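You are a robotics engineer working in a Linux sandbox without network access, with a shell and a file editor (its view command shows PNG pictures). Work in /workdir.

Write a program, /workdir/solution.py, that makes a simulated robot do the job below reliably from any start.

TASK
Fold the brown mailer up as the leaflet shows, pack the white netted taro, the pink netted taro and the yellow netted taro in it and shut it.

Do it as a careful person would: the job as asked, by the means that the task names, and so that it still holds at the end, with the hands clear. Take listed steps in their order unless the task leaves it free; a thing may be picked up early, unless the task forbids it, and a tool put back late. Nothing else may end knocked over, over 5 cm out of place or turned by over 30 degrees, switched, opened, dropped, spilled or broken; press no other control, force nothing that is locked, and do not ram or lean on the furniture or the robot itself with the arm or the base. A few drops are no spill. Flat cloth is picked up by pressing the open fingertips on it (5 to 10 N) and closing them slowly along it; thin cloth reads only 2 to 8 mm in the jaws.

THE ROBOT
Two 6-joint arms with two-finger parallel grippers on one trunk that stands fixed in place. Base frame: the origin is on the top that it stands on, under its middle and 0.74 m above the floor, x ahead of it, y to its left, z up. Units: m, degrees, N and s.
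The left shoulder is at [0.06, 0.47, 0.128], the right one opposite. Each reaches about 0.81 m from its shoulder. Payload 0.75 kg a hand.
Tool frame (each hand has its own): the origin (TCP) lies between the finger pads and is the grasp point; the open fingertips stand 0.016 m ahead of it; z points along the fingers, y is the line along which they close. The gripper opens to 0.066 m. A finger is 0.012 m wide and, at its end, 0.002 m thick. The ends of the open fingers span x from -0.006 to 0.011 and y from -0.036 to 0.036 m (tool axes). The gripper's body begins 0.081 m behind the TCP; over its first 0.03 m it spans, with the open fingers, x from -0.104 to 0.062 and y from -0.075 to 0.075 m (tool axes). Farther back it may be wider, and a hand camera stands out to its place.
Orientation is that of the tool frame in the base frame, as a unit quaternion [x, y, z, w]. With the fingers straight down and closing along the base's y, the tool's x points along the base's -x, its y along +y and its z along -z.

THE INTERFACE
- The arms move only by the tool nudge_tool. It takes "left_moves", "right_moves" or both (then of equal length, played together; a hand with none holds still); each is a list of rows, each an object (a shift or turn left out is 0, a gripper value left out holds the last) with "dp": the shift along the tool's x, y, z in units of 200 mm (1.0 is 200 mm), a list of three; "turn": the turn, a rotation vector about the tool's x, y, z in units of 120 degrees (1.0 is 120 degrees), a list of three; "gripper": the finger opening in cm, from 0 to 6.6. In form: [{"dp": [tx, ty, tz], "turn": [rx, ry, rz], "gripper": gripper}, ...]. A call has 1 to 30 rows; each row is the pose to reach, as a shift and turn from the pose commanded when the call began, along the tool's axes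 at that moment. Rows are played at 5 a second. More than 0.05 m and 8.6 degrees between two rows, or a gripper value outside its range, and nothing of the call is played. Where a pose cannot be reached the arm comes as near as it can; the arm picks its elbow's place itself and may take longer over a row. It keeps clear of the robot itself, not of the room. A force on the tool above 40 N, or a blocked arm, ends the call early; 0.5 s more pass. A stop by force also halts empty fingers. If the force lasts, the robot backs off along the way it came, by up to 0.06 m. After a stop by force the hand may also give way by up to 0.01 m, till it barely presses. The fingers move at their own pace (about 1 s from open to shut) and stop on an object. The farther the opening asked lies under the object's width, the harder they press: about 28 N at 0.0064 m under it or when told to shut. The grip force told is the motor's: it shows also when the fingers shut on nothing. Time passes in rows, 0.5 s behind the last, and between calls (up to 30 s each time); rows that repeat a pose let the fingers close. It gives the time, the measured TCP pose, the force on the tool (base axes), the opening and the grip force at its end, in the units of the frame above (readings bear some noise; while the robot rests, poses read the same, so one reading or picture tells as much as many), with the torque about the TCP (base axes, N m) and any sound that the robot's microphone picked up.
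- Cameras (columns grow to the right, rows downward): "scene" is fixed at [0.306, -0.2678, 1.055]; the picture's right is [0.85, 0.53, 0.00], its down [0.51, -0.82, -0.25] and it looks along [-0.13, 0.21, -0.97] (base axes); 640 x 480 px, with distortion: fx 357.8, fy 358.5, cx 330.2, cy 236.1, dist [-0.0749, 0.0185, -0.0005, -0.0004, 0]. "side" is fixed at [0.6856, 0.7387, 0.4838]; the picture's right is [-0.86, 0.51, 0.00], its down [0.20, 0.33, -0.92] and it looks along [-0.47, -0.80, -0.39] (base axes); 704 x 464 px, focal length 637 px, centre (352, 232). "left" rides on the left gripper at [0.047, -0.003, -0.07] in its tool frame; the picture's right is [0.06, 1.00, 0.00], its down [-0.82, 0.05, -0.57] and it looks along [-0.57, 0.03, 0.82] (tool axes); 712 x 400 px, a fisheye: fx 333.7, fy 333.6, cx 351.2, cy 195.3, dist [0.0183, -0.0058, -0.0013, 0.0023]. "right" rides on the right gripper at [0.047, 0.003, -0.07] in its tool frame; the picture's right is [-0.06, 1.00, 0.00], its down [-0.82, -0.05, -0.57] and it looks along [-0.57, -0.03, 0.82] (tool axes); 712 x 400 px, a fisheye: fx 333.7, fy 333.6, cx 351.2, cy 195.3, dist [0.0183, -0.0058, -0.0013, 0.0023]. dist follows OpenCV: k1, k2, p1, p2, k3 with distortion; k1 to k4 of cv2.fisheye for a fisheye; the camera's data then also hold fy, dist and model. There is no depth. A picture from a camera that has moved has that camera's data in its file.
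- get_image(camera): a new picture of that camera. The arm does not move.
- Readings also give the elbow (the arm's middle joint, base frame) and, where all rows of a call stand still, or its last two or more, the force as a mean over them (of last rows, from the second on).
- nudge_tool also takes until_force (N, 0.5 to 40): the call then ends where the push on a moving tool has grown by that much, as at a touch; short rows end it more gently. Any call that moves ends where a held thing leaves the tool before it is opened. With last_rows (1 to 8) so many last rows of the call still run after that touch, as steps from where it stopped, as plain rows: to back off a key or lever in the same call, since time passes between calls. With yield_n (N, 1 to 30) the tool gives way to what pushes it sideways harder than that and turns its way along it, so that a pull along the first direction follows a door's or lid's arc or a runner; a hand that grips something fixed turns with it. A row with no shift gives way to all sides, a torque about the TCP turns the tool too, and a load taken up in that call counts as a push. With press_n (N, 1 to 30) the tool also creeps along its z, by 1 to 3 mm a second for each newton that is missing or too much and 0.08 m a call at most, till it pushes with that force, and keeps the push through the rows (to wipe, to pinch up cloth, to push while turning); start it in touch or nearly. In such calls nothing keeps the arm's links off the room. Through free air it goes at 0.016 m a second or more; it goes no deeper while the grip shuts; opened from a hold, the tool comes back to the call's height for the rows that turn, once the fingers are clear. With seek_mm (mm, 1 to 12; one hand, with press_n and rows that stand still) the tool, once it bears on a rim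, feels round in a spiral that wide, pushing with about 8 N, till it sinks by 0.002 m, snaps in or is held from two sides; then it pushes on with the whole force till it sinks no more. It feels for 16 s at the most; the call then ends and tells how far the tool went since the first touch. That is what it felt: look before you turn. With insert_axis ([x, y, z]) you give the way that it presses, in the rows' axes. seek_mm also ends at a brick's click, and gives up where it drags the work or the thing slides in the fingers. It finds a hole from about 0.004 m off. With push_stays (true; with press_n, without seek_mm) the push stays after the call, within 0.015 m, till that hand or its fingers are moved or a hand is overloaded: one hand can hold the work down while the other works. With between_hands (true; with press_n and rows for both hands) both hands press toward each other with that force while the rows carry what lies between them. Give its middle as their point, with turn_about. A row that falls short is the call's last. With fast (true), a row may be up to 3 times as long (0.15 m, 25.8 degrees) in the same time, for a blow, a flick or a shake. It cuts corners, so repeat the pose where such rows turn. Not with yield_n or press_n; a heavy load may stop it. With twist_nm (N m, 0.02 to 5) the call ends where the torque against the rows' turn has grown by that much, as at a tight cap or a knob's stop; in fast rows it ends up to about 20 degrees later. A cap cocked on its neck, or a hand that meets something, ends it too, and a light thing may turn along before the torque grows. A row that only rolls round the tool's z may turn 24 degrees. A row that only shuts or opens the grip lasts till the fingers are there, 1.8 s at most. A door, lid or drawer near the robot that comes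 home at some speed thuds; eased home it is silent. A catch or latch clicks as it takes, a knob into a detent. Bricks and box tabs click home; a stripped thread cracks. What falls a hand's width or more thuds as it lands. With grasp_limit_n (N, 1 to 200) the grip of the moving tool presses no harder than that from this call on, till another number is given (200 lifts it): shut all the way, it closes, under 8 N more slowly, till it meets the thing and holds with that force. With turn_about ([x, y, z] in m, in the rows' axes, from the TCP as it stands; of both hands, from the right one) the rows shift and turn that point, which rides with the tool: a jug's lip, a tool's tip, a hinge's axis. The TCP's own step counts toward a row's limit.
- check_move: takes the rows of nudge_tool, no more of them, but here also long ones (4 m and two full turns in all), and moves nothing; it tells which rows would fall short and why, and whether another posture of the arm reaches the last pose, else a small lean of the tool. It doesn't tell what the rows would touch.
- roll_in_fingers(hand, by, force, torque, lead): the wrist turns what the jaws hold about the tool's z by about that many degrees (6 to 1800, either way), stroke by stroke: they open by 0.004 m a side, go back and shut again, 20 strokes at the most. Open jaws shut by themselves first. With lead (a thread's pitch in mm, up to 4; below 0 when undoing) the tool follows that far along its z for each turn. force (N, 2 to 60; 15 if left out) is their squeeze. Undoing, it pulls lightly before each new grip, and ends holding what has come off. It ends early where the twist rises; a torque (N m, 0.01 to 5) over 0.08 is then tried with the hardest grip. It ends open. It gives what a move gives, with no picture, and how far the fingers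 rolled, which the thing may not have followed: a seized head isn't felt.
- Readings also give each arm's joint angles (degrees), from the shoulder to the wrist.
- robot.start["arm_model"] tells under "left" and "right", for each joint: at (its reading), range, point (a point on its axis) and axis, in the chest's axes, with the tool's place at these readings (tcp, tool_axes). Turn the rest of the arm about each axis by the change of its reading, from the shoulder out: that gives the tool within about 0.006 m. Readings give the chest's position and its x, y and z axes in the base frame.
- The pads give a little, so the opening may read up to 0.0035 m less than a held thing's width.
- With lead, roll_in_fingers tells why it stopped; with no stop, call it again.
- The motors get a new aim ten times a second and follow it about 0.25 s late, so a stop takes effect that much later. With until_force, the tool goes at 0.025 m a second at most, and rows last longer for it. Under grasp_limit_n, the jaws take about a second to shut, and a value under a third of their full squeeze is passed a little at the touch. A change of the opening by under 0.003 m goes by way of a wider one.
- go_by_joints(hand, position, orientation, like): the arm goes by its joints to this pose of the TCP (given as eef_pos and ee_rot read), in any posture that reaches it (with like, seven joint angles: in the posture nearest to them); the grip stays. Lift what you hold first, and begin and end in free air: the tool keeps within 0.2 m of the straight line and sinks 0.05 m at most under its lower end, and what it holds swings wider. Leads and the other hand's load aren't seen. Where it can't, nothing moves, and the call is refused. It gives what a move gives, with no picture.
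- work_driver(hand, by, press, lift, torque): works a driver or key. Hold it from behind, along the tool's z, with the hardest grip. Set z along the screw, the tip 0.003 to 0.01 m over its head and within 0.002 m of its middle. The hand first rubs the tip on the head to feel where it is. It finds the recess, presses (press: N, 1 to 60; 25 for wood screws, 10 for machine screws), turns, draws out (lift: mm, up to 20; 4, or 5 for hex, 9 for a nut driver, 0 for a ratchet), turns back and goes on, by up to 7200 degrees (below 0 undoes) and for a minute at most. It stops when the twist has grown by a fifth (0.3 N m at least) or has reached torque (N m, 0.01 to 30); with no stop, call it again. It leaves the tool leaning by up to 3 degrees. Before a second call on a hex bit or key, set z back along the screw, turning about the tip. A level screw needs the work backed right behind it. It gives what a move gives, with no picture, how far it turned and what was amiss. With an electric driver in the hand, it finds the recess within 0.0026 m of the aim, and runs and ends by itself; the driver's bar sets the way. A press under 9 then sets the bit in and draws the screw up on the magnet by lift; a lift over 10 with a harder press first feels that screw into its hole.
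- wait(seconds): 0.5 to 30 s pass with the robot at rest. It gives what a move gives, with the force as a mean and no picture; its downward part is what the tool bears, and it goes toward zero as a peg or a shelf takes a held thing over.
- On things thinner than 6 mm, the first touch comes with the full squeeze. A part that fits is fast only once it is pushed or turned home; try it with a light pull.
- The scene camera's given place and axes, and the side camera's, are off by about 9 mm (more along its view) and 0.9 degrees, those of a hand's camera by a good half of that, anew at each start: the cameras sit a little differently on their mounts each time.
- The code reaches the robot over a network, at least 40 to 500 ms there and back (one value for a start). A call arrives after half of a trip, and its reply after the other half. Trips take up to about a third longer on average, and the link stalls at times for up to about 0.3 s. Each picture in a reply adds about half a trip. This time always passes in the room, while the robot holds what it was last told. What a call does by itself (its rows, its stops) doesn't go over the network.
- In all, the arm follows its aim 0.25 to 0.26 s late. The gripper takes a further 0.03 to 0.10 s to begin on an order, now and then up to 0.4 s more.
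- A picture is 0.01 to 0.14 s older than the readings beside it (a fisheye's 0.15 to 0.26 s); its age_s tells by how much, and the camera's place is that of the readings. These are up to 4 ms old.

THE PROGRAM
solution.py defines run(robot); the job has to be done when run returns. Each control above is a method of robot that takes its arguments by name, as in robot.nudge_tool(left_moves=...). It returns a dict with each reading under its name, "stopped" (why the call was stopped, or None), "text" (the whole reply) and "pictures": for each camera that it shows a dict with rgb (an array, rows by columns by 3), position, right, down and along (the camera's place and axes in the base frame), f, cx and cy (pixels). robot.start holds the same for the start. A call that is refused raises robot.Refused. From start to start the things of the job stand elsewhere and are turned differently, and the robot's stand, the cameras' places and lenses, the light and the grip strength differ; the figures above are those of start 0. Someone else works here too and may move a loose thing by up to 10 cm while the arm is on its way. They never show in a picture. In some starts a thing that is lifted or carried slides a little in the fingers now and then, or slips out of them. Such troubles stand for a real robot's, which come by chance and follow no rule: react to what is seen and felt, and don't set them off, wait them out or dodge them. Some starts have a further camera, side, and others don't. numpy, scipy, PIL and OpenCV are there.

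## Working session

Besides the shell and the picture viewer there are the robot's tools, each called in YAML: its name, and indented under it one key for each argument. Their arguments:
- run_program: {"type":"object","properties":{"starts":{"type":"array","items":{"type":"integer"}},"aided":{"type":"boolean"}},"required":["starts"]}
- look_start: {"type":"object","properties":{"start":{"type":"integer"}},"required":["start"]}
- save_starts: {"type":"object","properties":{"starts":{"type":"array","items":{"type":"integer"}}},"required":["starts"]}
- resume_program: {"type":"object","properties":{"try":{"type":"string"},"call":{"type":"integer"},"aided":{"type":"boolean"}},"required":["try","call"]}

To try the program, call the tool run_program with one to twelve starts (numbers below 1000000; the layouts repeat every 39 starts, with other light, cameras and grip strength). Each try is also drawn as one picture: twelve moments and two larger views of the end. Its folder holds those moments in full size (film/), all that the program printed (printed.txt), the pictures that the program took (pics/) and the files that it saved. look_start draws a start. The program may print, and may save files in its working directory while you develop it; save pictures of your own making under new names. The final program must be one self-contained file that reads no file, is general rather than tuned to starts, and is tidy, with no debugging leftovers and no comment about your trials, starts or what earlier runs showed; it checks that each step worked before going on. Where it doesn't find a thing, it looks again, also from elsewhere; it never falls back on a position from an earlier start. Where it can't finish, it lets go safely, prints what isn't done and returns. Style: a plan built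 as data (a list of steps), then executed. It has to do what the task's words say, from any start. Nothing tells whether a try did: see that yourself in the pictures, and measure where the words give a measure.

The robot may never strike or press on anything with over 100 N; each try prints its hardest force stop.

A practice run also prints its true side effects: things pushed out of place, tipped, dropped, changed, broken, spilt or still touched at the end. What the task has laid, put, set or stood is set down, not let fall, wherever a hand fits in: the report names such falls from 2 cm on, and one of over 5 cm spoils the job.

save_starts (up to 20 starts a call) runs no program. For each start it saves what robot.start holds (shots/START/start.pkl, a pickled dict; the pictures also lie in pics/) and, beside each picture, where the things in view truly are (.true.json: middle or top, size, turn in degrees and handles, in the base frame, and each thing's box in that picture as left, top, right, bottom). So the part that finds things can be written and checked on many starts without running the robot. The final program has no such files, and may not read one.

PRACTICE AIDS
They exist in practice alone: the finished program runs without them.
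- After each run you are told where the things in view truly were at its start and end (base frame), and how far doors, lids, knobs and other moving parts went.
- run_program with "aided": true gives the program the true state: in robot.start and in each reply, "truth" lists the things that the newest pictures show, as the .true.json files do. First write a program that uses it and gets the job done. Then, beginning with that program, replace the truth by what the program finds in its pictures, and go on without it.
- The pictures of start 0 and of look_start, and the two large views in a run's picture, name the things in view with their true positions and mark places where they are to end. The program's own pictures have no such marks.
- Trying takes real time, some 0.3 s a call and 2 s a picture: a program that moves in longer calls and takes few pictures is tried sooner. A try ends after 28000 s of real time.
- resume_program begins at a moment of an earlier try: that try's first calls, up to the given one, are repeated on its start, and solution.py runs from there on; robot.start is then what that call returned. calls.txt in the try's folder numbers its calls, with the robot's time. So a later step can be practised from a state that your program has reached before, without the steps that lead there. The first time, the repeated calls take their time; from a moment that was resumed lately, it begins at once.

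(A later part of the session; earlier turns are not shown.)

View /workdir/v/a.png

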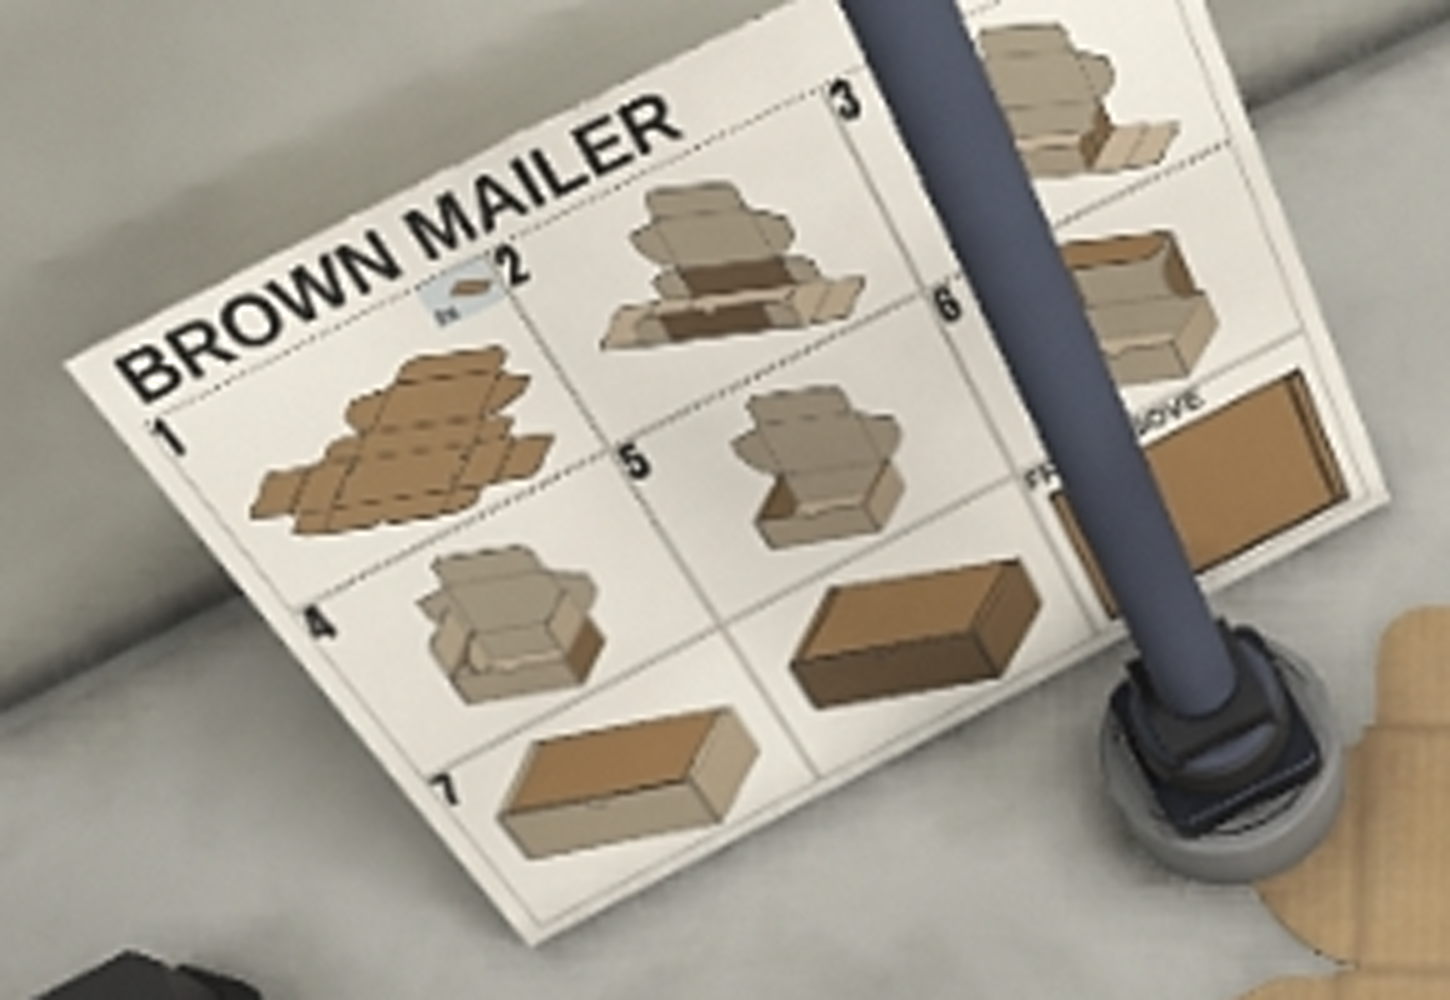

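View /workdir/v/s0.png

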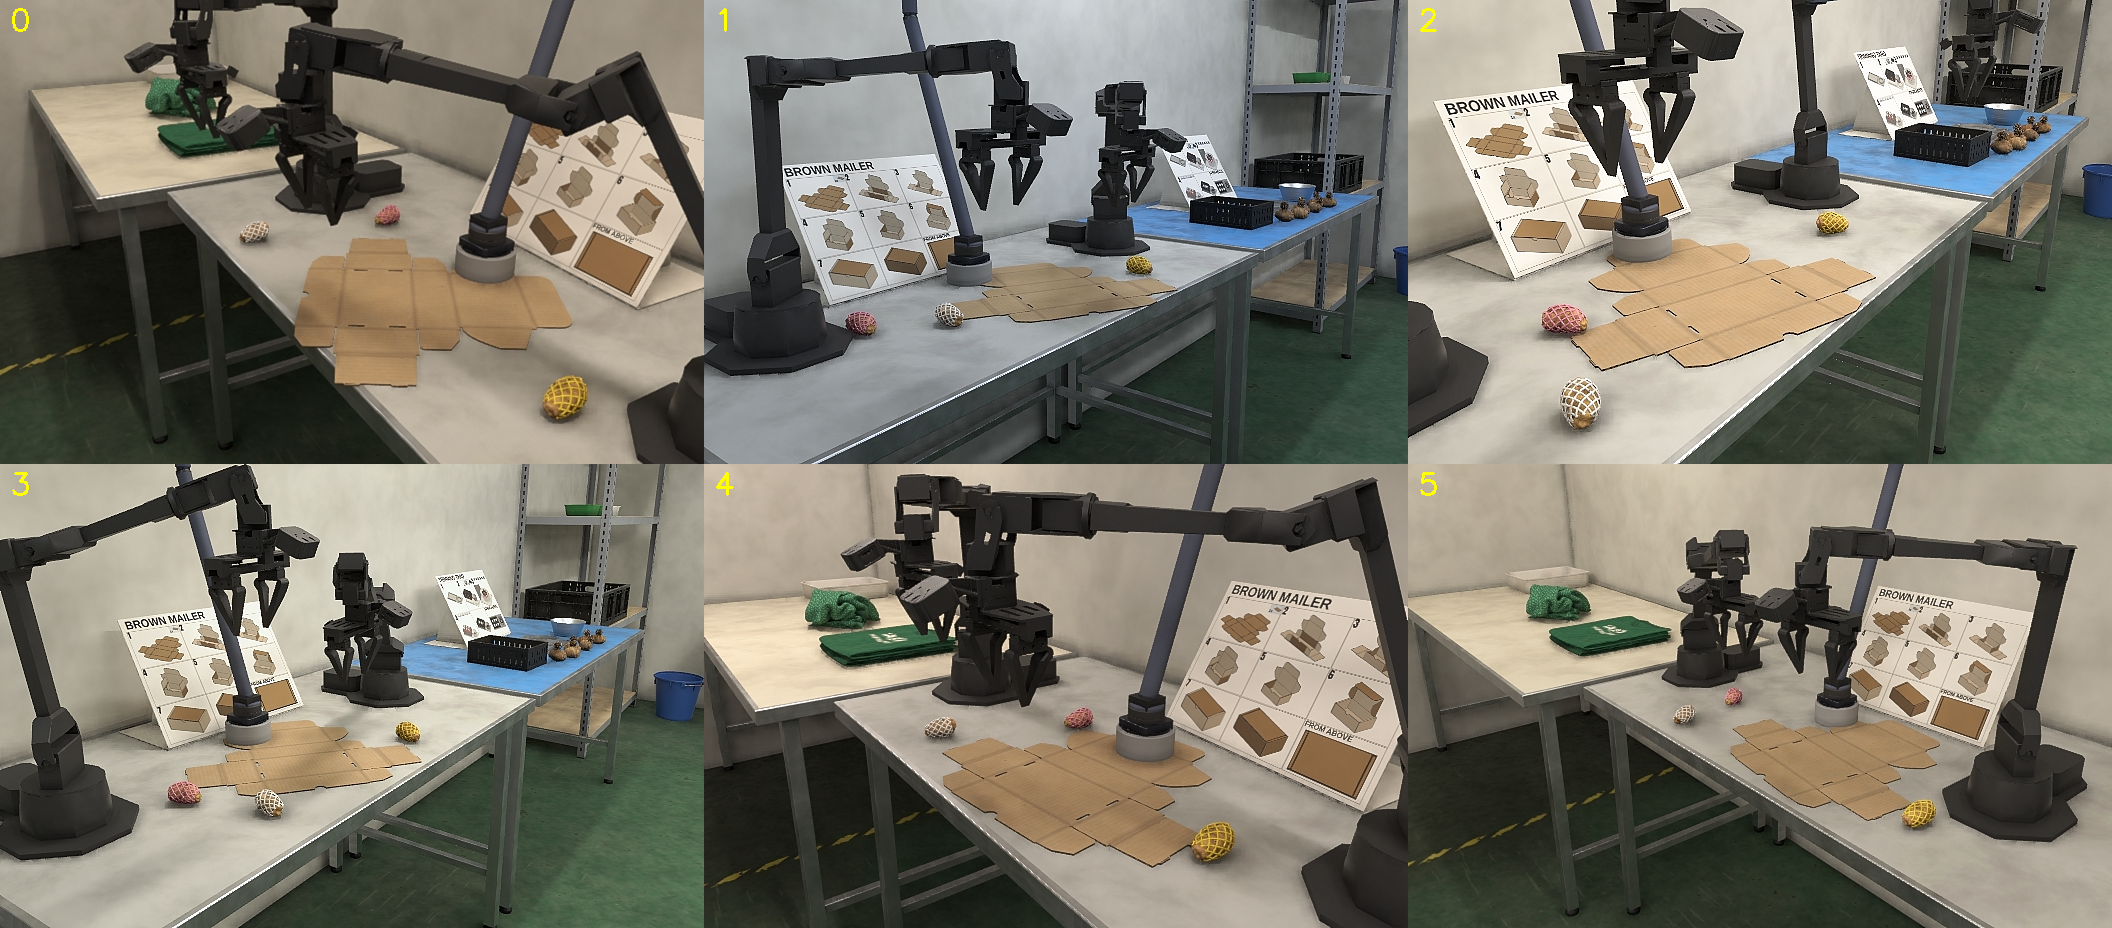

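save_starts:
  starts: [20,21,22,23,24,25,26,27,28,29,30,31,32,33,34,35,36,37,38]

```text
shots/20: start.pkl, pics/000_scene.true.json, pics/000_right.true.json, pics/000_left.true.json, pics/000_side.true.json
shots/21: start.pkl, pics/000_scene.true.json, pics/000_right.true.json, pics/000_left.true.json, pics/000_side.true.json
shots/22: start.pkl, pics/000_scene.true.json, pics/000_right.true.json, pics/000_left.true.json, pics/000_side.true.json
shots/23: start.pkl, pics/000_scene.true.json, pics/000_right.true.json, pics/000_left.true.json, pics/000_side.true.json
shots/24: start.pkl, pics/000_scene.true.json, pics/000_right.true.json, pics/000_left.true.json, pics/000_side.true.json
shots/25: start.pkl, pics/000_scene.true.json, pics/000_right.true.json, pics/000_left.true.json, pics/000_side.true.json
shots/26: start.pkl, pics/000_scene.true.json, pics/000_right.true.json, pics/000_left.true.json, pics/000_side.true.json
shots/27: start.pkl, pics/000_scene.true.json, pics/000_right.true.json, pics/000_left.true.json, pics/000_side.true.json
shots/28: start.pkl, pics/000_scene.true.json, pics/000_right.true.json, pics/000_left.true.json, pics/000_side.true.json
shots/29: start.pkl, pics/000_scene.true.json, pics/000_right.true.json, pics/000_left.true.json, pics/000_side.true.json
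shots/30: start.pkl, pics/000_scene.true.json, pics/000_right.true.json, pics/000_left.true.json, pics/000_side.true.json
shots/31: start.pkl, pics/000_scene.true.json, pics/000_right.true.json, pics/000_left.true.json, pics/000_side.true.json
shots/32: start.pkl, pics/000_scene.true.json, pics/000_right.true.json, pics/000_left.true.json, pics/000_side.true.json
shots/33: start.pkl, pics/000_scene.true.json, pics/000_right.true.json, pics/000_left.true.json, pics/000_side.true.json
shots/34: start.pkl, pics/000_scene.true.json, pics/000_right.true.json, pics/000_left.true.json, pics/000_side.true.json
shots/35: start.pkl, pics/000_scene.true.json, pics/000_right.true.json, pics/000_left.true.json, pics/000_side.true.json
shots/36: start.pkl, pics/000_scene.true.json, pics/000_right.true.json, pics/000_left.true.json, pics/000_side.true.json
shots/37: start.pkl, pics/000_scene.true.json, pics/000_right.true.json, pics/000_left.true.json, pics/000_side.true.json
shots/38: start.pkl, pics/000_scene.true.json, pics/000_right.true.json, pics/000_left.true.json, pics/000_side.true.json
```

```bash
cd /workdir; cat > geo0.py <<'E'
import json,numpy as np,pickle,os
from collections import defaultdict
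acc=defaultdict(list)
for s in range(39):
    T={}
    for c in ['scene','side','left','right']:
        f=f'shots/{s}/pics/000_{c}.true.json'
        if os.path.exists(f):
            for t in json.load(open(f))['things']: T[t['name']]=t
    m=T['brown mailer']; c=np.array(m['centre'])
    # refine yaw
    a=np.array(T['brown mailer lid']['centre'])-np.array(T['brown mailer front wall']['centre']); yaw=np.arctan2(a[1],a[0])-np.pi/2
    R=np.array([[np.cos(yaw),-np.sin(yaw),0],[np.sin(yaw),np.cos(yaw),0],[0,0,1]])
    if s>=20: print(s,m['centre'],m['size'],m['yaw'],[ (n[:4],t['centre'][:2],t['yaw']) for n,t in T.items() if 'taro' in n])
    for n,t in T.items():
        if 'mailer' in n:
            for k in ['centre','pivot','top']:
                if k in t: acc[n,k].append(R.T@(np.array(t[k])-c))
            if 'handles' in t: acc[n,'handle'].append(R.T@(np.array(t['handles'][0])-c))
            if 'axis' in t: acc[n,'axis'].append(R.T@np.array(t['axis'])/1000)
            if 'shut_open' in t: acc[n,'so'].append(np.array(t['shut_open'])/1000)
        else: acc[n,'size'].append(t['size'])
for k in sorted(acc): print(k,len(acc[k]),np.round(np.mean(acc[k],0)*1000,1),np.round(np.std(acc[k],0)*1000,1))
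E
python3 geo0.py; python3 -c "import mujoco;print(mujoco.__version__)"
```

```text
3.10.0Traceback (most recent call last):
  File "/workdir/geo0.py", line 12, in <module>
    a=np.array(T['brown mailer lid']['centre'])-np.array(T['brown mailer front wall']['centre']); yaw=np.arctan2(a[1],a[0])-np.pi/2
               ~^^^^^^^^^^^^^^^^^^^^
KeyError: 'brown mailer lid'
```

```bash
cd /workdir; sed -i "s/    a=np.array(T\['brown mailer lid'\].*/    yaw=np.radians(m['yaw'])/" geo0.py; python3 geo0.py
```

```text
20 [0.244, 0.045, 0.002] [0.196, 0.113, 0.003] 72.0 [('whit', [0.295, -0.163], 161.0), ('pink', [0.09, -0.256], 177.0), ('yell', [0.181, 0.272], -159.0)]
21 [0.186, 0.021, 0.002] [0.196, 0.113, 0.003] 73.0 [('whit', [0.092, -0.335], -163.0), ('pink', [0.225, -0.211], 158.0), ('yell', [0.272, 0.297], 177.0)]
22 [0.194, 0.127, 0.002] [0.196, 0.113, 0.003] 82.0 [('whit', [0.188, -0.18], 160.0), ('pink', [0.029, -0.174], 165.0), ('yell', [0.232, 0.397], 171.0)]
23 [0.188, 0.042, 0.002] [0.196, 0.113, 0.003] 56.0 [('whit', [0.259, -0.184], -171.0), ('pink', [0.016, -0.23], -161.0), ('yell', [0.265, 0.383], -131.0)]
24 [0.186, -0.021, 0.002] [0.196, 0.113, 0.003] 60.0 [('whit', [0.279, -0.256], 139.0), ('pink', [0.169, -0.252], 172.0), ('yell', [0.148, 0.22], -127.0)]
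25 [0.194, -0.062, 0.002] [0.196, 0.113, 0.003] 121.0 [('whit', [0.2, -0.315], 164.0), ('pink', [0.071, -0.334], -158.0), ('yell', [0.031, 0.307], -146.0)]
26 [0.153, -0.038, 0.002] [0.196, 0.113, 0.003] 73.0 [('whit', [0.173, -0.304], 136.0), ('pink', [0.028, -0.289], 145.0), ('yell', [0.079, 0.233], -170.0)]
27 [0.293, 0.04, 0.002] [0.196, 0.113, 0.003] 90.0 [('whit', [0.275, -0.207], 177.0), ('pink', [0.176, -0.246], -178.0), ('yell', [0.252, 0.293], 161.0)]
28 [0.278, 0.036, 0.002] [0.196, 0.113, 0.003] 100.0 [('whit', [0.285, -0.236], 175.0), ('pink', [0.156, -0.186], 158.0), ('yell', [0.213, 0.42], 171.0)]
29 [0.208, 0.131, 0.002] [0.196, 0.113, 0.003] 62.0 [('whit', [0.141, -0.241], 179.0), ('pink', [0.029, -0.135], 165.0), ('yell', [0.309, 0.372], -165.0)]
30 [0.282, -0.074, 0.002] [0.196, 0.113, 0.003] 91.0 [('whit', [0.111, -0.352], 164.0), ('pink', [0.081, -0.258], -180.0), ('yell', [0.265, 0.317], -129.0)]
31 [0.207, -0.023, 0.002] [0.196, 0.113, 0.003] 62.0 [('whit', [0.232, -0.289], 135.0), ('pink', [0.114, -0.343], -155.0), ('yell', [0.198, 0.263], -145.0)]
32 [0.171, 0.049, 0.002] [0.196, 0.113, 0.003] 62.0 [('whit', [0.177, -0.212], 153.0), ('pink', [0.003, -0.231], 162.0), ('yell', [0.208, 0.268], -135.0)]
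33 [0.238, 0.063, 0.002] [0.196, 0.113, 0.003] 95.0 [('whit', [0.227, -0.328], 164.0), ('pink', [0.057, -0.273], -163.0), ('yell', [0.096, 0.334], -177.0)]
34 [0.223, 0.039, 0.002] [0.196, 0.113, 0.003] 76.0 [('whit', [0.156, -0.322], 163.0), ('pink', [0.163, -0.226], 164.0), ('yell', [0.097, 0.325], -146.0)]
35 [0.248, -0.007, 0.002] [0.196, 0.113, 0.003] 109.0 [('whit', [0.227, -0.264], 132.0), ('pink', [0.078, -0.265], 150.0), ('yell', [0.333, 0.306], -176.0)]
36 [0.209, -0.002, 0.002] [0.196, 0.113, 0.003] 94.0 [('whit', [0.152, -0.311], 146.0), ('pink', [0.044, -0.248], -146.0), ('yell', [0.141, 0.273], -178.0)]
37 [0.231, 0.008, 0.002] [0.196, 0.113, 0.003] 97.0 [('whit', [0.277, -0.283], -177.0), ('pink', [0.13, -0.211], 171.0), ('yell', [0.098, 0.244], -137.0)]
38 [0.2, 0.06, 0.002] [0.196, 0.113, 0.003] 94.0 [('whit', [0.289, -0.106], 142.0), ('pink', [0.024, -0.232], 175.0), ('yell', [0.08, 0.268], -176.0)]
('brown mailer', 'centre') 39 [0. 0. 0.] [0. 0. 0.]
('brown mailer back wall', 'axis') 34 [ 1. -0.  0.] [0. 0. 0.]
('brown mailer back wall', 'centre') 34 [ 0.  88.2  0. ] [0.5 0.4 0. ]
('brown mailer back wall', 'pivot') 34 [ 0.  56.5  0. ] [0.5 0.4 0. ]
('brown mailer back wall', 'so') 34 [90.  0.] [0. 0.]
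('brown mailer front wall', 'axis') 38 [-1.  0.  0.] [0. 0. 0.]
('brown mailer front wall', 'centre') 38 [ -0.2 -87.8   0. ] [0.6 0.5 0. ]
('brown mailer front wall', 'pivot') 38 [ -0.1 -56.5   0. ] [0.5 0.4 0. ]
('brown mailer front wall', 'so') 38 [90.  0.] [0. 0.]
('brown mailer inside', 'top') 39 [-0.1  4.   1. ] [0.4 0.3 0. ]
('brown mailer left back ear', 'axis') 20 [0. 1. 0.] [0. 0. 0.]
('brown mailer left back ear', 'centre') 20 [-119.9   86.8    0. ] [0.5 0.8 0. ]
('brown mailer left back ear', 'handle') 20 [-139.3   83.     0. ] [0.5 0.8 0. ]
('brown mailer left back ear', 'pivot') 20 [-94.7  88.9   0. ] [0.5 0.6 0. ]
('brown mailer left back ear', 'so') 20 [90.  0.] [0. 0.]
('brown mailer left front ear', 'axis') 39 [0. 1. 0.] [0. 0. 0.]
('brown mailer left front ear', 'centre') 39 [-120.2  -86.5    0. ] [0.6 0.7 0. ]
('brown mailer left front ear', 'handle') 39 [-139.6  -82.6    0. ] [0.5 0.9 0. ]
('brown mailer left front ear', 'pivot') 39 [-95.1 -88.7   0. ] [0.6 0.7 0. ]
('brown mailer left front ear', 'so') 39 [90.  0.] [0. 0.]
('brown mailer left inner wall', 'axis') 29 [0. 1. 0.] [0. 0. 0.]
('brown mailer left inner wall', 'centre') 29 [-199.4    0.3    0. ] [0.4 1.  0. ]
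('brown mailer left inner wall', 'handle') 29 [-222.6    0.4    0. ] [0.4 1.1 0. ]
('brown mailer left inner wall', 'pivot') 29 [-168.2    0.3    0. ] [0.4 0.9 0. ]
('brown mailer left inner wall', 'so') 29 [90.  0.] [0. 0.]
('brown mailer left lid wing', 'axis') 1 [0. 1. 0.] [0. 0. 0.]
('brown mailer left lid wing', 'centre') 1 [-109.9  174.7    0. ] [0. 0. 0.]
('brown mailer left lid wing', 'handle') 1 [-132.1  187.2    0. ] [0. 0. 0.]
('brown mailer left lid wing', 'pivot') 1 [-86.1 173.4   0. ] [0. 0. 0.]
('brown mailer left lid wing', 'so') 1 [90.  0.] [0. 0.]
('brown mailer left outer wall', 'axis') 39 [0. 1. 0.] [0. 0. 0.]
('brown mailer left outer wall', 'centre') 39 [-1.301e+02  1.000e-01  0.000e+00] [0.3 0.8 0. ]
('brown mailer left outer wall', 'pivot') 39 [-98.4   0.1   0. ] [0.4 0.7 0. ]
('brown mailer left outer wall', 'so') 39 [90.  0.] [0. 0.]
('brown mailer left wall top', 'axis') 34 [0. 1. 0.] [0. 0. 0.]
('brown mailer left wall top', 'centre') 34 [-1.649e+02  1.000e-01  0.000e+00] [0.4 1.  0. ]
('brown mailer left wall top', 'pivot') 34 [-161.3    0.2    0. ] [0.3 1.  0. ]
('brown mailer left wall top', 'so') 34 [90.  0.] [0. 0.]
('brown mailer lid', 'axis') 6 [ 1. -0.  0.] [0. 0. 0.]
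('brown mailer lid', 'centre') 6 [  0.5 174.6   0. ] [0.9 0.4 0. ]
('brown mailer lid', 'pivot') 6 [  0.3 119.7   0. ] [0.8 0.3 0. ]
('brown mailer lid', 'so') 6 [90.  0.] [0. 0.]
('brown mailer right back ear', 'axis') 27 [-0. -1.  0.] [0. 0. 0.]
('brown mailer right back ear', 'centre') 27 [119.9  86.5   0. ] [0.6 0.6 0. ]
('brown mailer right back ear', 'handle') 27 [139.4  82.6   0. ] [0.5 0.8 0. ]
('brown mailer right back ear', 'pivot') 27 [95.  88.7  0. ] [0.5 0.5 0. ]
('brown mailer right back ear', 'so') 27 [90.  0.] [0. 0.]
('brown mailer right front ear', 'axis') 38 [-0. -1.  0.] [0. 0. 0.]
('brown mailer right front ear', 'centre') 38 [119.7 -86.8   0. ] [0.6 0.5 0. ]
('brown mailer right front ear', 'handle') 38 [139.2 -82.9   0. ] [0.6 0.7 0. ]
('brown mailer right front ear', 'pivot') 38 [ 94.8 -88.9   0. ] [0.5 0.5 0. ]
('brown mailer right front ear', 'so') 38 [90.  0.] [0. 0.]
('brown mailer right inner wall', 'axis') 35 [-0. -1.  0.] [0. 0. 0.]
('brown mailer right inner wall', 'centre') 35 [199.1  -0.2   0. ] [0.4 1.  0. ]
('brown mailer right inner wall', 'handle') 35 [ 2.223e+02 -2.000e-01  0.000e+00] [0.3 1.  0. ]
('brown mailer right inner wall', 'pivot') 35 [168.2  -0.2   0. ] [0.4 0.9 0. ]
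('brown mailer right inner wall', 'so') 35 [90.  0.] [0. 0.]
('brown mailer right lid wing', 'axis') 7 [-0. -1.  0.] [0. 0. 0.]
('brown mailer right lid wing', 'centre') 7 [110.6 174.8   0. ] [1.2 0.6 0. ]
('brown mailer right lid wing', 'handle') 7 [133.3 186.    0. ] [1.3 0.8 0. ]
('brown mailer right lid wing', 'pivot') 7 [ 87.2 172.4   0. ] [1.3 0.6 0. ]
('brown mailer right lid wing', 'so') 7 [90.  0.] [0. 0.]
('brown mailer right outer wall', 'axis') 38 [-0. -1.  0.] [0. 0. 0.]
('brown mailer right outer wall', 'centre') 38 [129.9  -0.2   0. ] [0.4 0.7 0. ]
('brown mailer right outer wall', 'pivot') 38 [98.2 -0.1  0. ] [0.4 0.6 0. ]
('brown mailer right outer wall', 'so') 38 [90.  0.] [0. 0.]
('brown mailer right wall top', 'axis') 37 [-0. -1.  0.] [0. 0. 0.]
('brown mailer right wall top', 'centre') 37 [164.7  -0.3   0. ] [0.4 0.8 0. ]
('brown mailer right wall top', 'pivot') 37 [161.2  -0.3   0. ] [0.4 0.8 0. ]
('brown mailer right wall top', 'so') 37 [90.  0.] [0. 0.]
('pink netted taro', 'size') 39 [61. 42. 37.] [0. 0. 0.]
('white netted taro', 'size') 39 [60. 40. 35.] [0. 0. 0.]
('yellow netted taro', 'size') 39 [66. 44. 38.] [0. 0. 0.]
```

```bash
cd /workdir; cat > dev.py <<'E'
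import json,numpy as np,pickle,os,cv2
def truth(s):
    T={}
    for c in ['scene','side','left','right']:
        f=f'/workdir/shots/{s}/pics/000_{c}.true.json'
        if os.path.exists(f):
            for t in json.load(open(f))['things']: T[t['name']]=t
    return T
def start(s): return pickle.load(open(f'/workdir/shots/{s}/start.pkl','rb'))
def project(cam,P):
    P=np.asarray(P,float); d=P-np.asarray(cam['position'])
    x=d@np.asarray(cam['right']); y=d@np.asarray(cam['down']); z=d@np.asarray(cam['along'])
    m=cam.get('model'); fy=cam.get('fy',cam['f'])
    if m=='fisheye':
        r=np.hypot(x,y)+1e-12; th=np.arctan2(r,z); k=cam['dist']; t2=th*th
        td=th*(1+t2*(k[0]+t2*(k[1]+t2*(k[2]+t2*k[3])))); a=td*x/r; b=td*y/r
    else:
        a=x/z;b=y/z
        if m=='radial':
            k1,k2,p1,p2,k3=cam['dist']; r2=a*a+b*b; g=1+r2*(k1+r2*(k2+r2*k3))
            a,b=a*g+2*p1*a*b+p2*(r2+2*a*a), b*g+p1*(r2+2*b*b)+2*p2*a*b
    return np.stack([cam['cx']+cam['f']*a,cam['cy']+fy*b],-1)
def rect(cam,c,yaw,res=0.001,ur=(-.27,.27),vr=(-.16,.33),z=0.003):
    u,v=np.meshgrid(np.arange(ur[0],ur[1],res),np.arange(vr[1],vr[0],-res))
    P=np.stack([c[0]+u*np.cos(yaw)-v*np.sin(yaw),c[1]+u*np.sin(yaw)+v*np.cos(yaw),u*0+z],-1)
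    px=project(cam,P).astype(np.float32)
    return cv2.remap(cam['rgb'],px[...,0],px[...,1],cv2.INTER_CUBIC)
E
python3 -c "
from dev import *
ims=[]
for s in [2,9,1,4]:
    T=truth(s);m=T['brown mailer'];d=start(s)
    for c in ['scene','side']:
        ims.append(rect(d['pictures'][c],m['centre'],np.radians(m['yaw']))[...,::-1])
cv2.imwrite('v/a.png',np.vstack([np.hstack(ims[0::2]),np.hstack(ims[1::2])]))
print([ 'side' in start(s)['pictures'] for s in range(39)])
print([ (start(s)['pictures']['scene']['rgb'].shape[:2],start(s)['pictures']['scene']['f']) for s in range(39)])
print([ (start(s)['pictures']['left']['rgb'].shape[:2],start(s)['pictures']['left']['f'],start(s)['pictures']['left'].get('model')) for s in range(39)])
"
```

```text
[True, True, True, True, True, True, True, True, True, True, True, True, True, True, True, True, True, True, True, True, True, True, True, True, True, True, True, True, True, True, True, True, True, True, True, True, True, True, True]
[((480, 640), 357.8), ((480, 640), 514.2), ((480, 640), 521.4), ((480, 640), 413.7), ((480, 640), 382.8), ((480, 640), 401.5), ((480, 640), 366.1), ((480, 640), 577.9), ((480, 640), 417.1), ((480, 640), 376.1), ((480, 640), 371.6), ((480, 640), 402.3), ((480, 640), 469.0), ((480, 640), 373.8), ((480, 640), 610.4), ((480, 640), 368.6), ((480, 640), 433.4), ((480, 640), 416.2), ((480, 640), 371.0), ((480, 640), 610.4), ((480, 640), 502.1), ((480, 640), 419.6), ((480, 640), 448.9), ((480, 640), 376.2), ((480, 640), 352.4), ((480, 640), 558.0), ((480, 640), 407.1), ((480, 640), 371.1), ((480, 640), 610.4), ((480, 640), 465.4), ((480, 640), 610.4), ((480, 640), 416.5), ((480, 640), 452.5), ((480, 640), 392.2), ((480, 640), 436.0), ((480, 640), 377.7), ((480, 640), 413.0), ((480, 640), 524.1), ((480, 640), 472.2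)]
[((400, 712), 333.7, 'fisheye'), ((400, 712), 333.7, 'fisheye'), ((400, 712), 333.7, 'fisheye'), ((400, 712), 333.7, 'fisheye'), ((400, 712), 333.7, 'fisheye'), ((400, 712), 333.7, 'fisheye'), ((400, 712), 333.7, 'fisheye'), ((400, 712), 333.7, 'fisheye'), ((400, 712), 333.7, 'fisheye'), ((400, 712), 333.7, 'fisheye'), ((400, 712), 333.7, 'fisheye'), ((400, 712), 333.7, 'fisheye'), ((400, 712), 333.7, 'fisheye'), ((400, 712), 333.7, 'fisheye'), ((400, 712), 333.7, 'fisheye'), ((400, 712), 333.7, 'fisheye'), ((400, 712), 333.7, 'fisheye'), ((400, 712), 333.7, 'fisheye'), ((400, 712), 333.7, 'fisheye'), ((400, 712), 333.7, 'fisheye'), ((400, 712), 333.7, 'fisheye'), ((400, 712), 333.7, 'fisheye'), ((400, 712), 333.7, 'fisheye'), ((400, 712), 333.7, 'fisheye'), ((400, 712), 333.7, 'fisheye'), ((400, 712), 333.7, 'fisheye'), ((400, 712), 333.7, 'fisheye'), ((400, 712), 333.7, 'fisheye'), ((400, 712), 333.7, 'fisheye'), ((400, 712), 333.7, 'fisheye'), ((400, 712), 333.7, 'fisheye'), ((400, 712), 333.7, 'fisheye'), ((400, 712), 333.7, 'fisheye'), ((400, 712), 333.7, 'fisheye'), ((400, 712), 333.7, 'fisheye'), ((400, 712), 333.7, 'fisheye'), ((400, 712), 333.7, 'fisheye'), ((400, 712), 333.7, 'fisheye'), ((400, 712), 333.7, 'fisheye')]
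```

View /workdir/v/a.png

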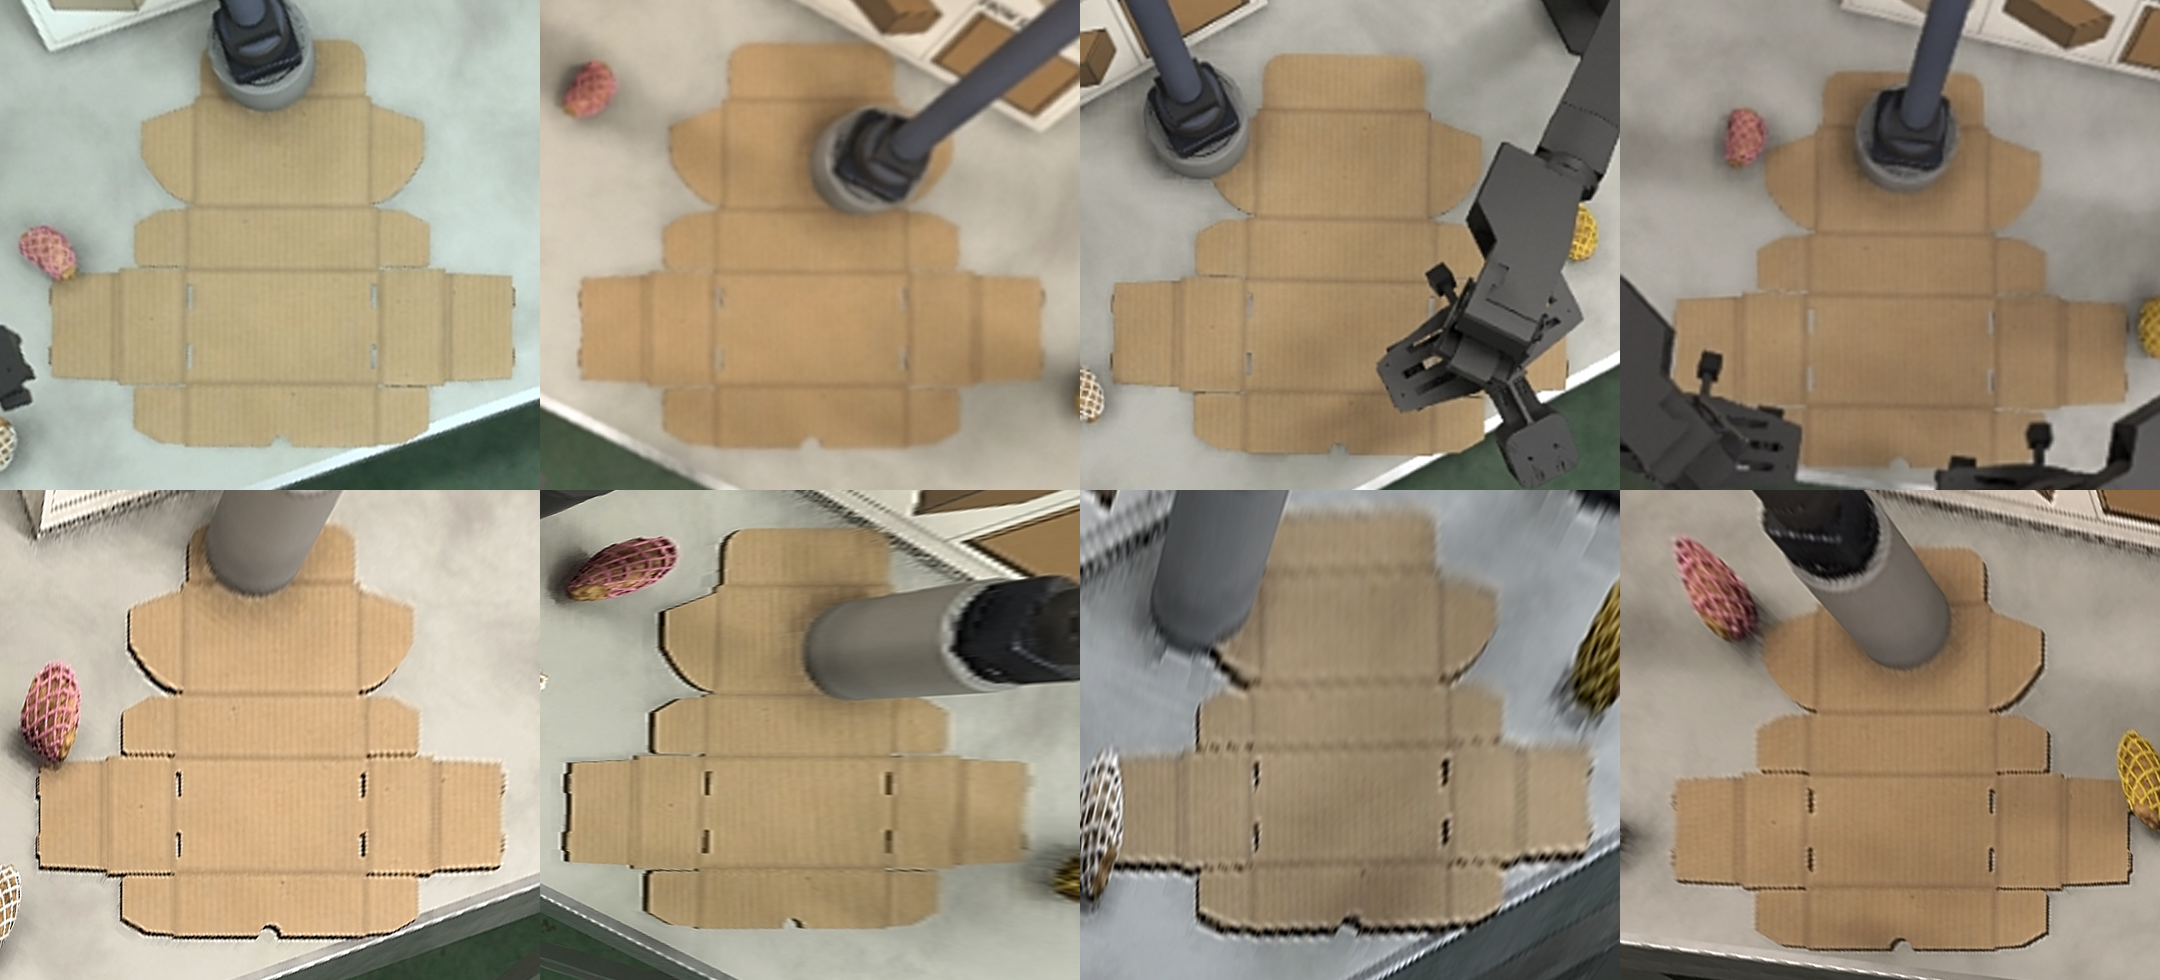

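```bash
cd /workdir; cat > lib0.py <<'E'
import numpy as np, cv2, pickle, time
from scipy.spatial.transform import Rotation as Rot, Slerp
HANDS=('left','right')
class Arms:
    def __init__(s,robot):
        s.r=robot; s.last=robot.start
        s.p={h:np.array(s.last[h+'_eef_pos']) for h in HANDS}
        s.R={h:Rot.from_quat(s.last[h+'_ee_rot']) for h in HANDS}
        s.g={h:s.last[h+'_opening'] for h in HANDS}
    def pos(s,h): return np.array(s.last[h+'_eef_pos'])
    def rot(s,h): return Rot.from_quat(s.last[h+'_ee_rot'])
    def rows(s,h,way,step,ang):
        out=[];p,R,g=s.p[h],s.R[h],s.g[h]
        for (q,Q,gg) in way:
            q=np.array(q,float); gg=g if gg is None else gg
            rv=(R.inv()*Q).as_rotvec()
            n=max(1,int(np.ceil(max(np.linalg.norm(q-p)/step,np.degrees(np.linalg.norm(rv))/ang))))
            for i in range(1,n+1): out.append((p+(q-p)*i/n,R*Rot.from_rotvec(rv*i/n),gg))
            p,R,g=q,Q,gg
        return out
    def go(s,step=0.04,ang=8,hold=0,**kw):
        tr={h:s.rows(h,kw.pop(h),step,ang) for h in HANDS if h in kw}
        n=max(len(t) for t in tr.values())+hold
        for h in tr: tr[h]+= [tr[h][-1]]*(n-len(tr[h]))
        for i in range(0,n,30):
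            a={}
            for h,t in tr.items():
                Ri=s.R[h].inv()
                a[h+'_moves']=[{'dp':(Ri.apply(q-s.p[h])/0.2).tolist(),'turn':(np.degrees((Ri*Q).as_rotvec())/120).tolist(),'gripper':float(np.clip(g*100,0,6.6))} for q,Q,g in t[i:i+30]]
            s.last=s.r.nudge_tool(**a,**kw)
            for h,t in tr.items(): s.p[h],s.R[h],s.g[h]=t[i:i+30][-1]
            if s.last['stopped']:
                print('STOP',s.last['stopped'])
                for h in tr: s.p[h],s.R[h]=s.pos(h),s.rot(h)
                break
        return s.last
def frame(z,x):
    z=np.array(z,float);z/=np.linalg.norm(z);x=np.array(x,float);x-=z*(x@z);x/=np.linalg.norm(x)
    return Rot.from_matrix(np.stack([x,np.cross(z,x),z],1))
E
cat lib0.py > solution.py; cat >> solution.py <<'E'
def run(robot):
    A=Arms(robot)
    print([m for m in dir(robot) if not m.startswith('_')])
    print(robot.start.keys()); print(robot.start.get('truth'))
    t=time.time()
    r=A.go(left=[([0.2,0.16,0.16],frame([0,0,-1],[0,1,0]),0.066)],right=[([0.2,-0.2,0.16],frame([0,0,-1],[0,-1,0]),0.0)],hold=2)
    print(time.time()-t); print(r['text']); print(r.keys(), r['pictures'].keys())
    print(r.get('truth'))
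    for c in ['left','right','scene','side']:
        t=time.time(); r=robot.get_image(camera=c); print(time.time()-t, r['text'], r.keys())
    r=A.go(left=[([0.2,0.10,0.08],frame([0,0,-1],[0,1,0]),0.03)],hold=2)
    print(r['text'])
    r=robot.get_image(camera='left')
    r=A.go(left=[([0.2,0.10,-0.02],frame([0,0,-1],[0,1,0]),0.03)],until_force=6,step=0.01)
    print(r['text'])
    r=robot.get_image(camera='left')
    r=robot.wait(seconds=1); print(r['text'])
    r=robot.check_move(left_moves=[{'dp':[0,0,-0.5],'turn':[0,0.5,0]},{'dp':[2,0,-0.5],'turn':[0,0.5,0]}]); print(r)
E
```

```text
(no output)
```

run_program:
  starts: [4]
  aided: true

```text
start 4: the program ran to its end; ended at 12 s after 11 calls; force stops 0; side effects: none; picture: runs/003_start4/film.png
truly, at the start (base frame, m): brown mailer middle [0.21, 0.025, 0.002], turned 97.0 degrees; white netted taro middle [0.256, -0.27, 0.017], turned 152.0 degrees; brown mailer inside top [0.206, 0.025, 0.003], turned 97.0 degrees; pink netted taro middle [0.02, -0.159, 0.017], turned 172.0 degrees; yellow netted taro middle [0.154, 0.281, 0.018], turned -175.0 degrees; brown mailer right front ear middle [0.282, 0.154, 0.002], turned to -0.0 degrees (shut 90.0, open 0.0); brown mailer front wall middle [0.298, 0.035, 0.002], turned to 0.0 degrees (shut 90.0, open 0.0); brown mailer left front ear middle [0.311, -0.084, 0.002], turned to -0.0 degrees (shut 90.0, open 0.0); brown mailer left inner wall middle [0.234, -0.173, 0.002], turned to 0.0 degrees (shut 90.0, open 0.0); brown mailer left wall top middle [0.23, -0.139, 0.002], turned to 0.0 degrees (shut 90.0, open 0.0); brown mailer left outer wall middle [0.226, -0.104, 0.002], turned to -0.0 degrees (shut 90.0, open 0.0);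 brown mailer right outer wall middle [0.195, 0.154, 0.002], turned to -0.0 degrees (shut 90.0, open 0.0); brown mailer right wall top middle [0.191, 0.189, 0.002], turned to 0.0 degrees (shut 90.0, open 0.0); brown mailer right inner wall middle [0.187, 0.223, 0.002], turned to 0.0 degrees (shut 90.0, open 0.0); brown mailer left back ear middle [0.138, -0.104, 0.002], turned to 0.0 degrees (shut 90.0, open 0.0); brown mailer right back ear middle [0.11, 0.134, 0.002], turned to 0.0 degrees (shut 90.0, open 0.0)
truly, at the end (base frame, m): brown mailer middle [0.21, 0.026, 0.002], turned 97.0 degrees; white netted taro middle [0.256, -0.27, 0.017], turned 152.0 degrees; brown mailer inside top [0.206, 0.025, 0.003], turned 97.0 degrees; pink netted taro middle [0.02, -0.159, 0.017], turned 172.0 degrees; yellow netted taro middle [0.154, 0.281, 0.018], turned -175.0 degrees; brown mailer right outer wall middle [0.195, 0.155, 0.002], turned to 0.0 degrees (shut 90.0, open 0.0); brown mailer right wall top middle [0.19, 0.19, 0.002], turned to -0.0 degrees (shut 90.0, open 0.0); brown mailer right back ear middle [0.11, 0.135, 0.002], turned to 0.0 degrees (shut 90.0, open 0.0); brown mailer right front ear middle [0.282, 0.155, 0.002], turned to 0.0 degrees (shut 90.0, open 0.0); brown mailer back wall middle [0.123, 0.015, 0.002], turned to -0.0 degrees (shut 90.0, open 0.0); brown mailer front wall middle [0.297, 0.037, 0.002], turned to 0.0 degrees (shut 90.0, open 0.0); brown mailer right inner wall middle [0.186, 0.224, 0.002], turned to -0.0 degrees (shut 90.0, open 0.0); brown mailer left inner wall middle [0.234, -0.172, 0.002], turned to 0.0 degrees (shut 90.0, open 0.0); brown mailer left wall top middle [0.23, -0.138, 0.002], turned to 0.0 degrees (shut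 90.0, open 0.0); brown mailer right lid wing middle [0.024, 0.114, 0.002], turned to 0.0 degrees (shut 90.0, open 0.0); brown mailer left outer wall middle [0.226, -0.103, 0.002], turned to -0.0 degrees (shut 90.0, open 0.0)
truly, parts that move: brown mailer right front ear turns from 90 (shut) to 0 (open) degrees: -0 at the start, -0 to -0 on the way, 0 at the end; brown mailer front wall turns from 90 (shut) to 0 (open) degrees: 0 at the start, 0 to 0 on the way, 0 at the end; brown mailer left front ear turns from 90 (shut) to 0 (open) degrees: -0 at the start, -0 to -0 on the way, -0 at the end; brown mailer left inner wall turns from 90 (shut) to 0 (open) degrees: 0 at the start, 0 to 0 on the way, 0 at the end; brown mailer left wall top turns from 90 (shut) to 0 (open) degrees: 0 at the start, 0 to 0 on the way, 0 at the end; brown mailer left outer wall turns from 90 (shut) to 0 (open) degrees: -0 at the start, -0 to -0 on the way, -0 at the end; brown mailer right outer wall turns from 90 (shut) to 0 (open) degrees: -0 at the start, -0 to -0 on the way, 0 at the end; brown mailer right wall top turns from 90 (shut) to 0 (open) degrees: 0 at the start, 0 to 0 on the way, -0 at the end
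37], 'yaw': 172.0, 'tilt': 17, 'foot_top_z': [-0.01, 0.044]}, {'name': 'yellow netted taro', 'centre': [0.154, 0.281, 0.018], 'size': [0.066, 0.044, 0.038], 'yaw': -175.0, 'tilt': 17, 'foot_top_z': [-0.011, 0.047]}, {'name': 'brown mailer right outer wall', 'centre': [0.195, 0.155, 0.002], 'moves': 'turns', 'axis': [0.99, 0.12, 0.0], 'pivot': [0.199, 0.124, 0.002], 'now': 0.0, 'shut_open': [90.0, 0.0]}, {'name': 'brown mailer right wall top', 'centre': [0.19, 0.19, 0.002], 'moves': 'turns', 'axis': [0.99, 0.12, 0.0], 'pivot': [0.191, 0.186, 0.002], 'now': -0.0, 'shut_open': [90.0, 0.0]}, {'name': 'brown mailer right back ear', 'centre': [0.11, 0.135, 0.002], 'handles': [[0.111, 0.154, 0.002]], 'moves': 'turns', 'axis': [0.99, 0.12, 0.0], 'pivot': [0.111, 0.11, 0.002], 'now': 0.0, 'shut_open': [90.0, 0.0]}, {'name': 'brown mailer right front ear', 'centre': [0.282, 0.155, 0.002], 'handles': [[0.276, 0.174, 0.002]], 'moves': 'turns', 'axis': [0.99, 0.12, 0.0], 'pivot': [0.287, 0.131, 0.002], 'now': 0.0, 'shut_open': [90.0, 0.0]}, {'name': 'brown mailer back wall', 'centre': [0.123, 0.015, 0.002], 'moves': 'turns', 'axis': [-0.12, 0.99, 0.0], 'pivot': [0.154, 0.019, 0.002], 'now': -0.0, 'shut_open': [90.0, 0.0]}, {'name': 'brown mailer front wall', 'centre': [0.297, 0.037, 0.002], 'moves': 'turns', 'axis': [0.12, -0.99, 0.0], 'pivot': [0.266, 0.033, 0.002], 'now': 0.0, 'shut_open': [90.0, 0.0]}, {'name': 'brown mailer right inner wall', 'centre': [0.186, 0.224, 0.002], 'handles': [[0.184, 0.247, 0.002]], 'moves': 'turns', 'axis': [0.99, 0.12, 0.0], 'pivot': [0.19, 0.193, 0.002], 'now': -0.0, 'shut_open': [90.0, 0.0]}, {'name': 'brown mailer left inner wall', 'centre': [0.234, -0.172, 0.002], 'handles': [[0.237, -0.195, 0.002]], 'moves': 'turns', 'axis': [-0.99, -0.12, 0.0],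 'pivot': [0.231, -0.141, 0.002], 'now': 0.0, 'shut_open': [90.0, 0.0]}, {'name': 'brown mailer left wall top', 'centre': [0.23, -0.138, 0.002], 'moves': 'turns', 'axis': [-0.99, -0.12, 0.0], 'pivot': [0.23, -0.134, 0.002], 'now': 0.0, 'shut_open': [90.0, 0.0]}, {'name': 'brown mailer right lid wing', 'centre': [0.024, 0.114, 0.002], 'handles': [[0.01, 0.136, 0.002]], 'moves': 'turns', 'axis': [0.99, 0.12, 0.0], 'pivot': [0.028, 0.092, 0.002], 'now': 0.0, 'shut_open': [90.0, 0.0]}, {'name': 'brown mailer left outer wall', 'centre': [0.226, -0.103, 0.002], 'moves': 'turns', 'axis': [-0.99, -0.12, 0.0], 'pivot': [0.222, -0.072, 0.002], 'now': -0.0, 'shut_open': [90.0, 0.0]}], 'pictures': {}}
```

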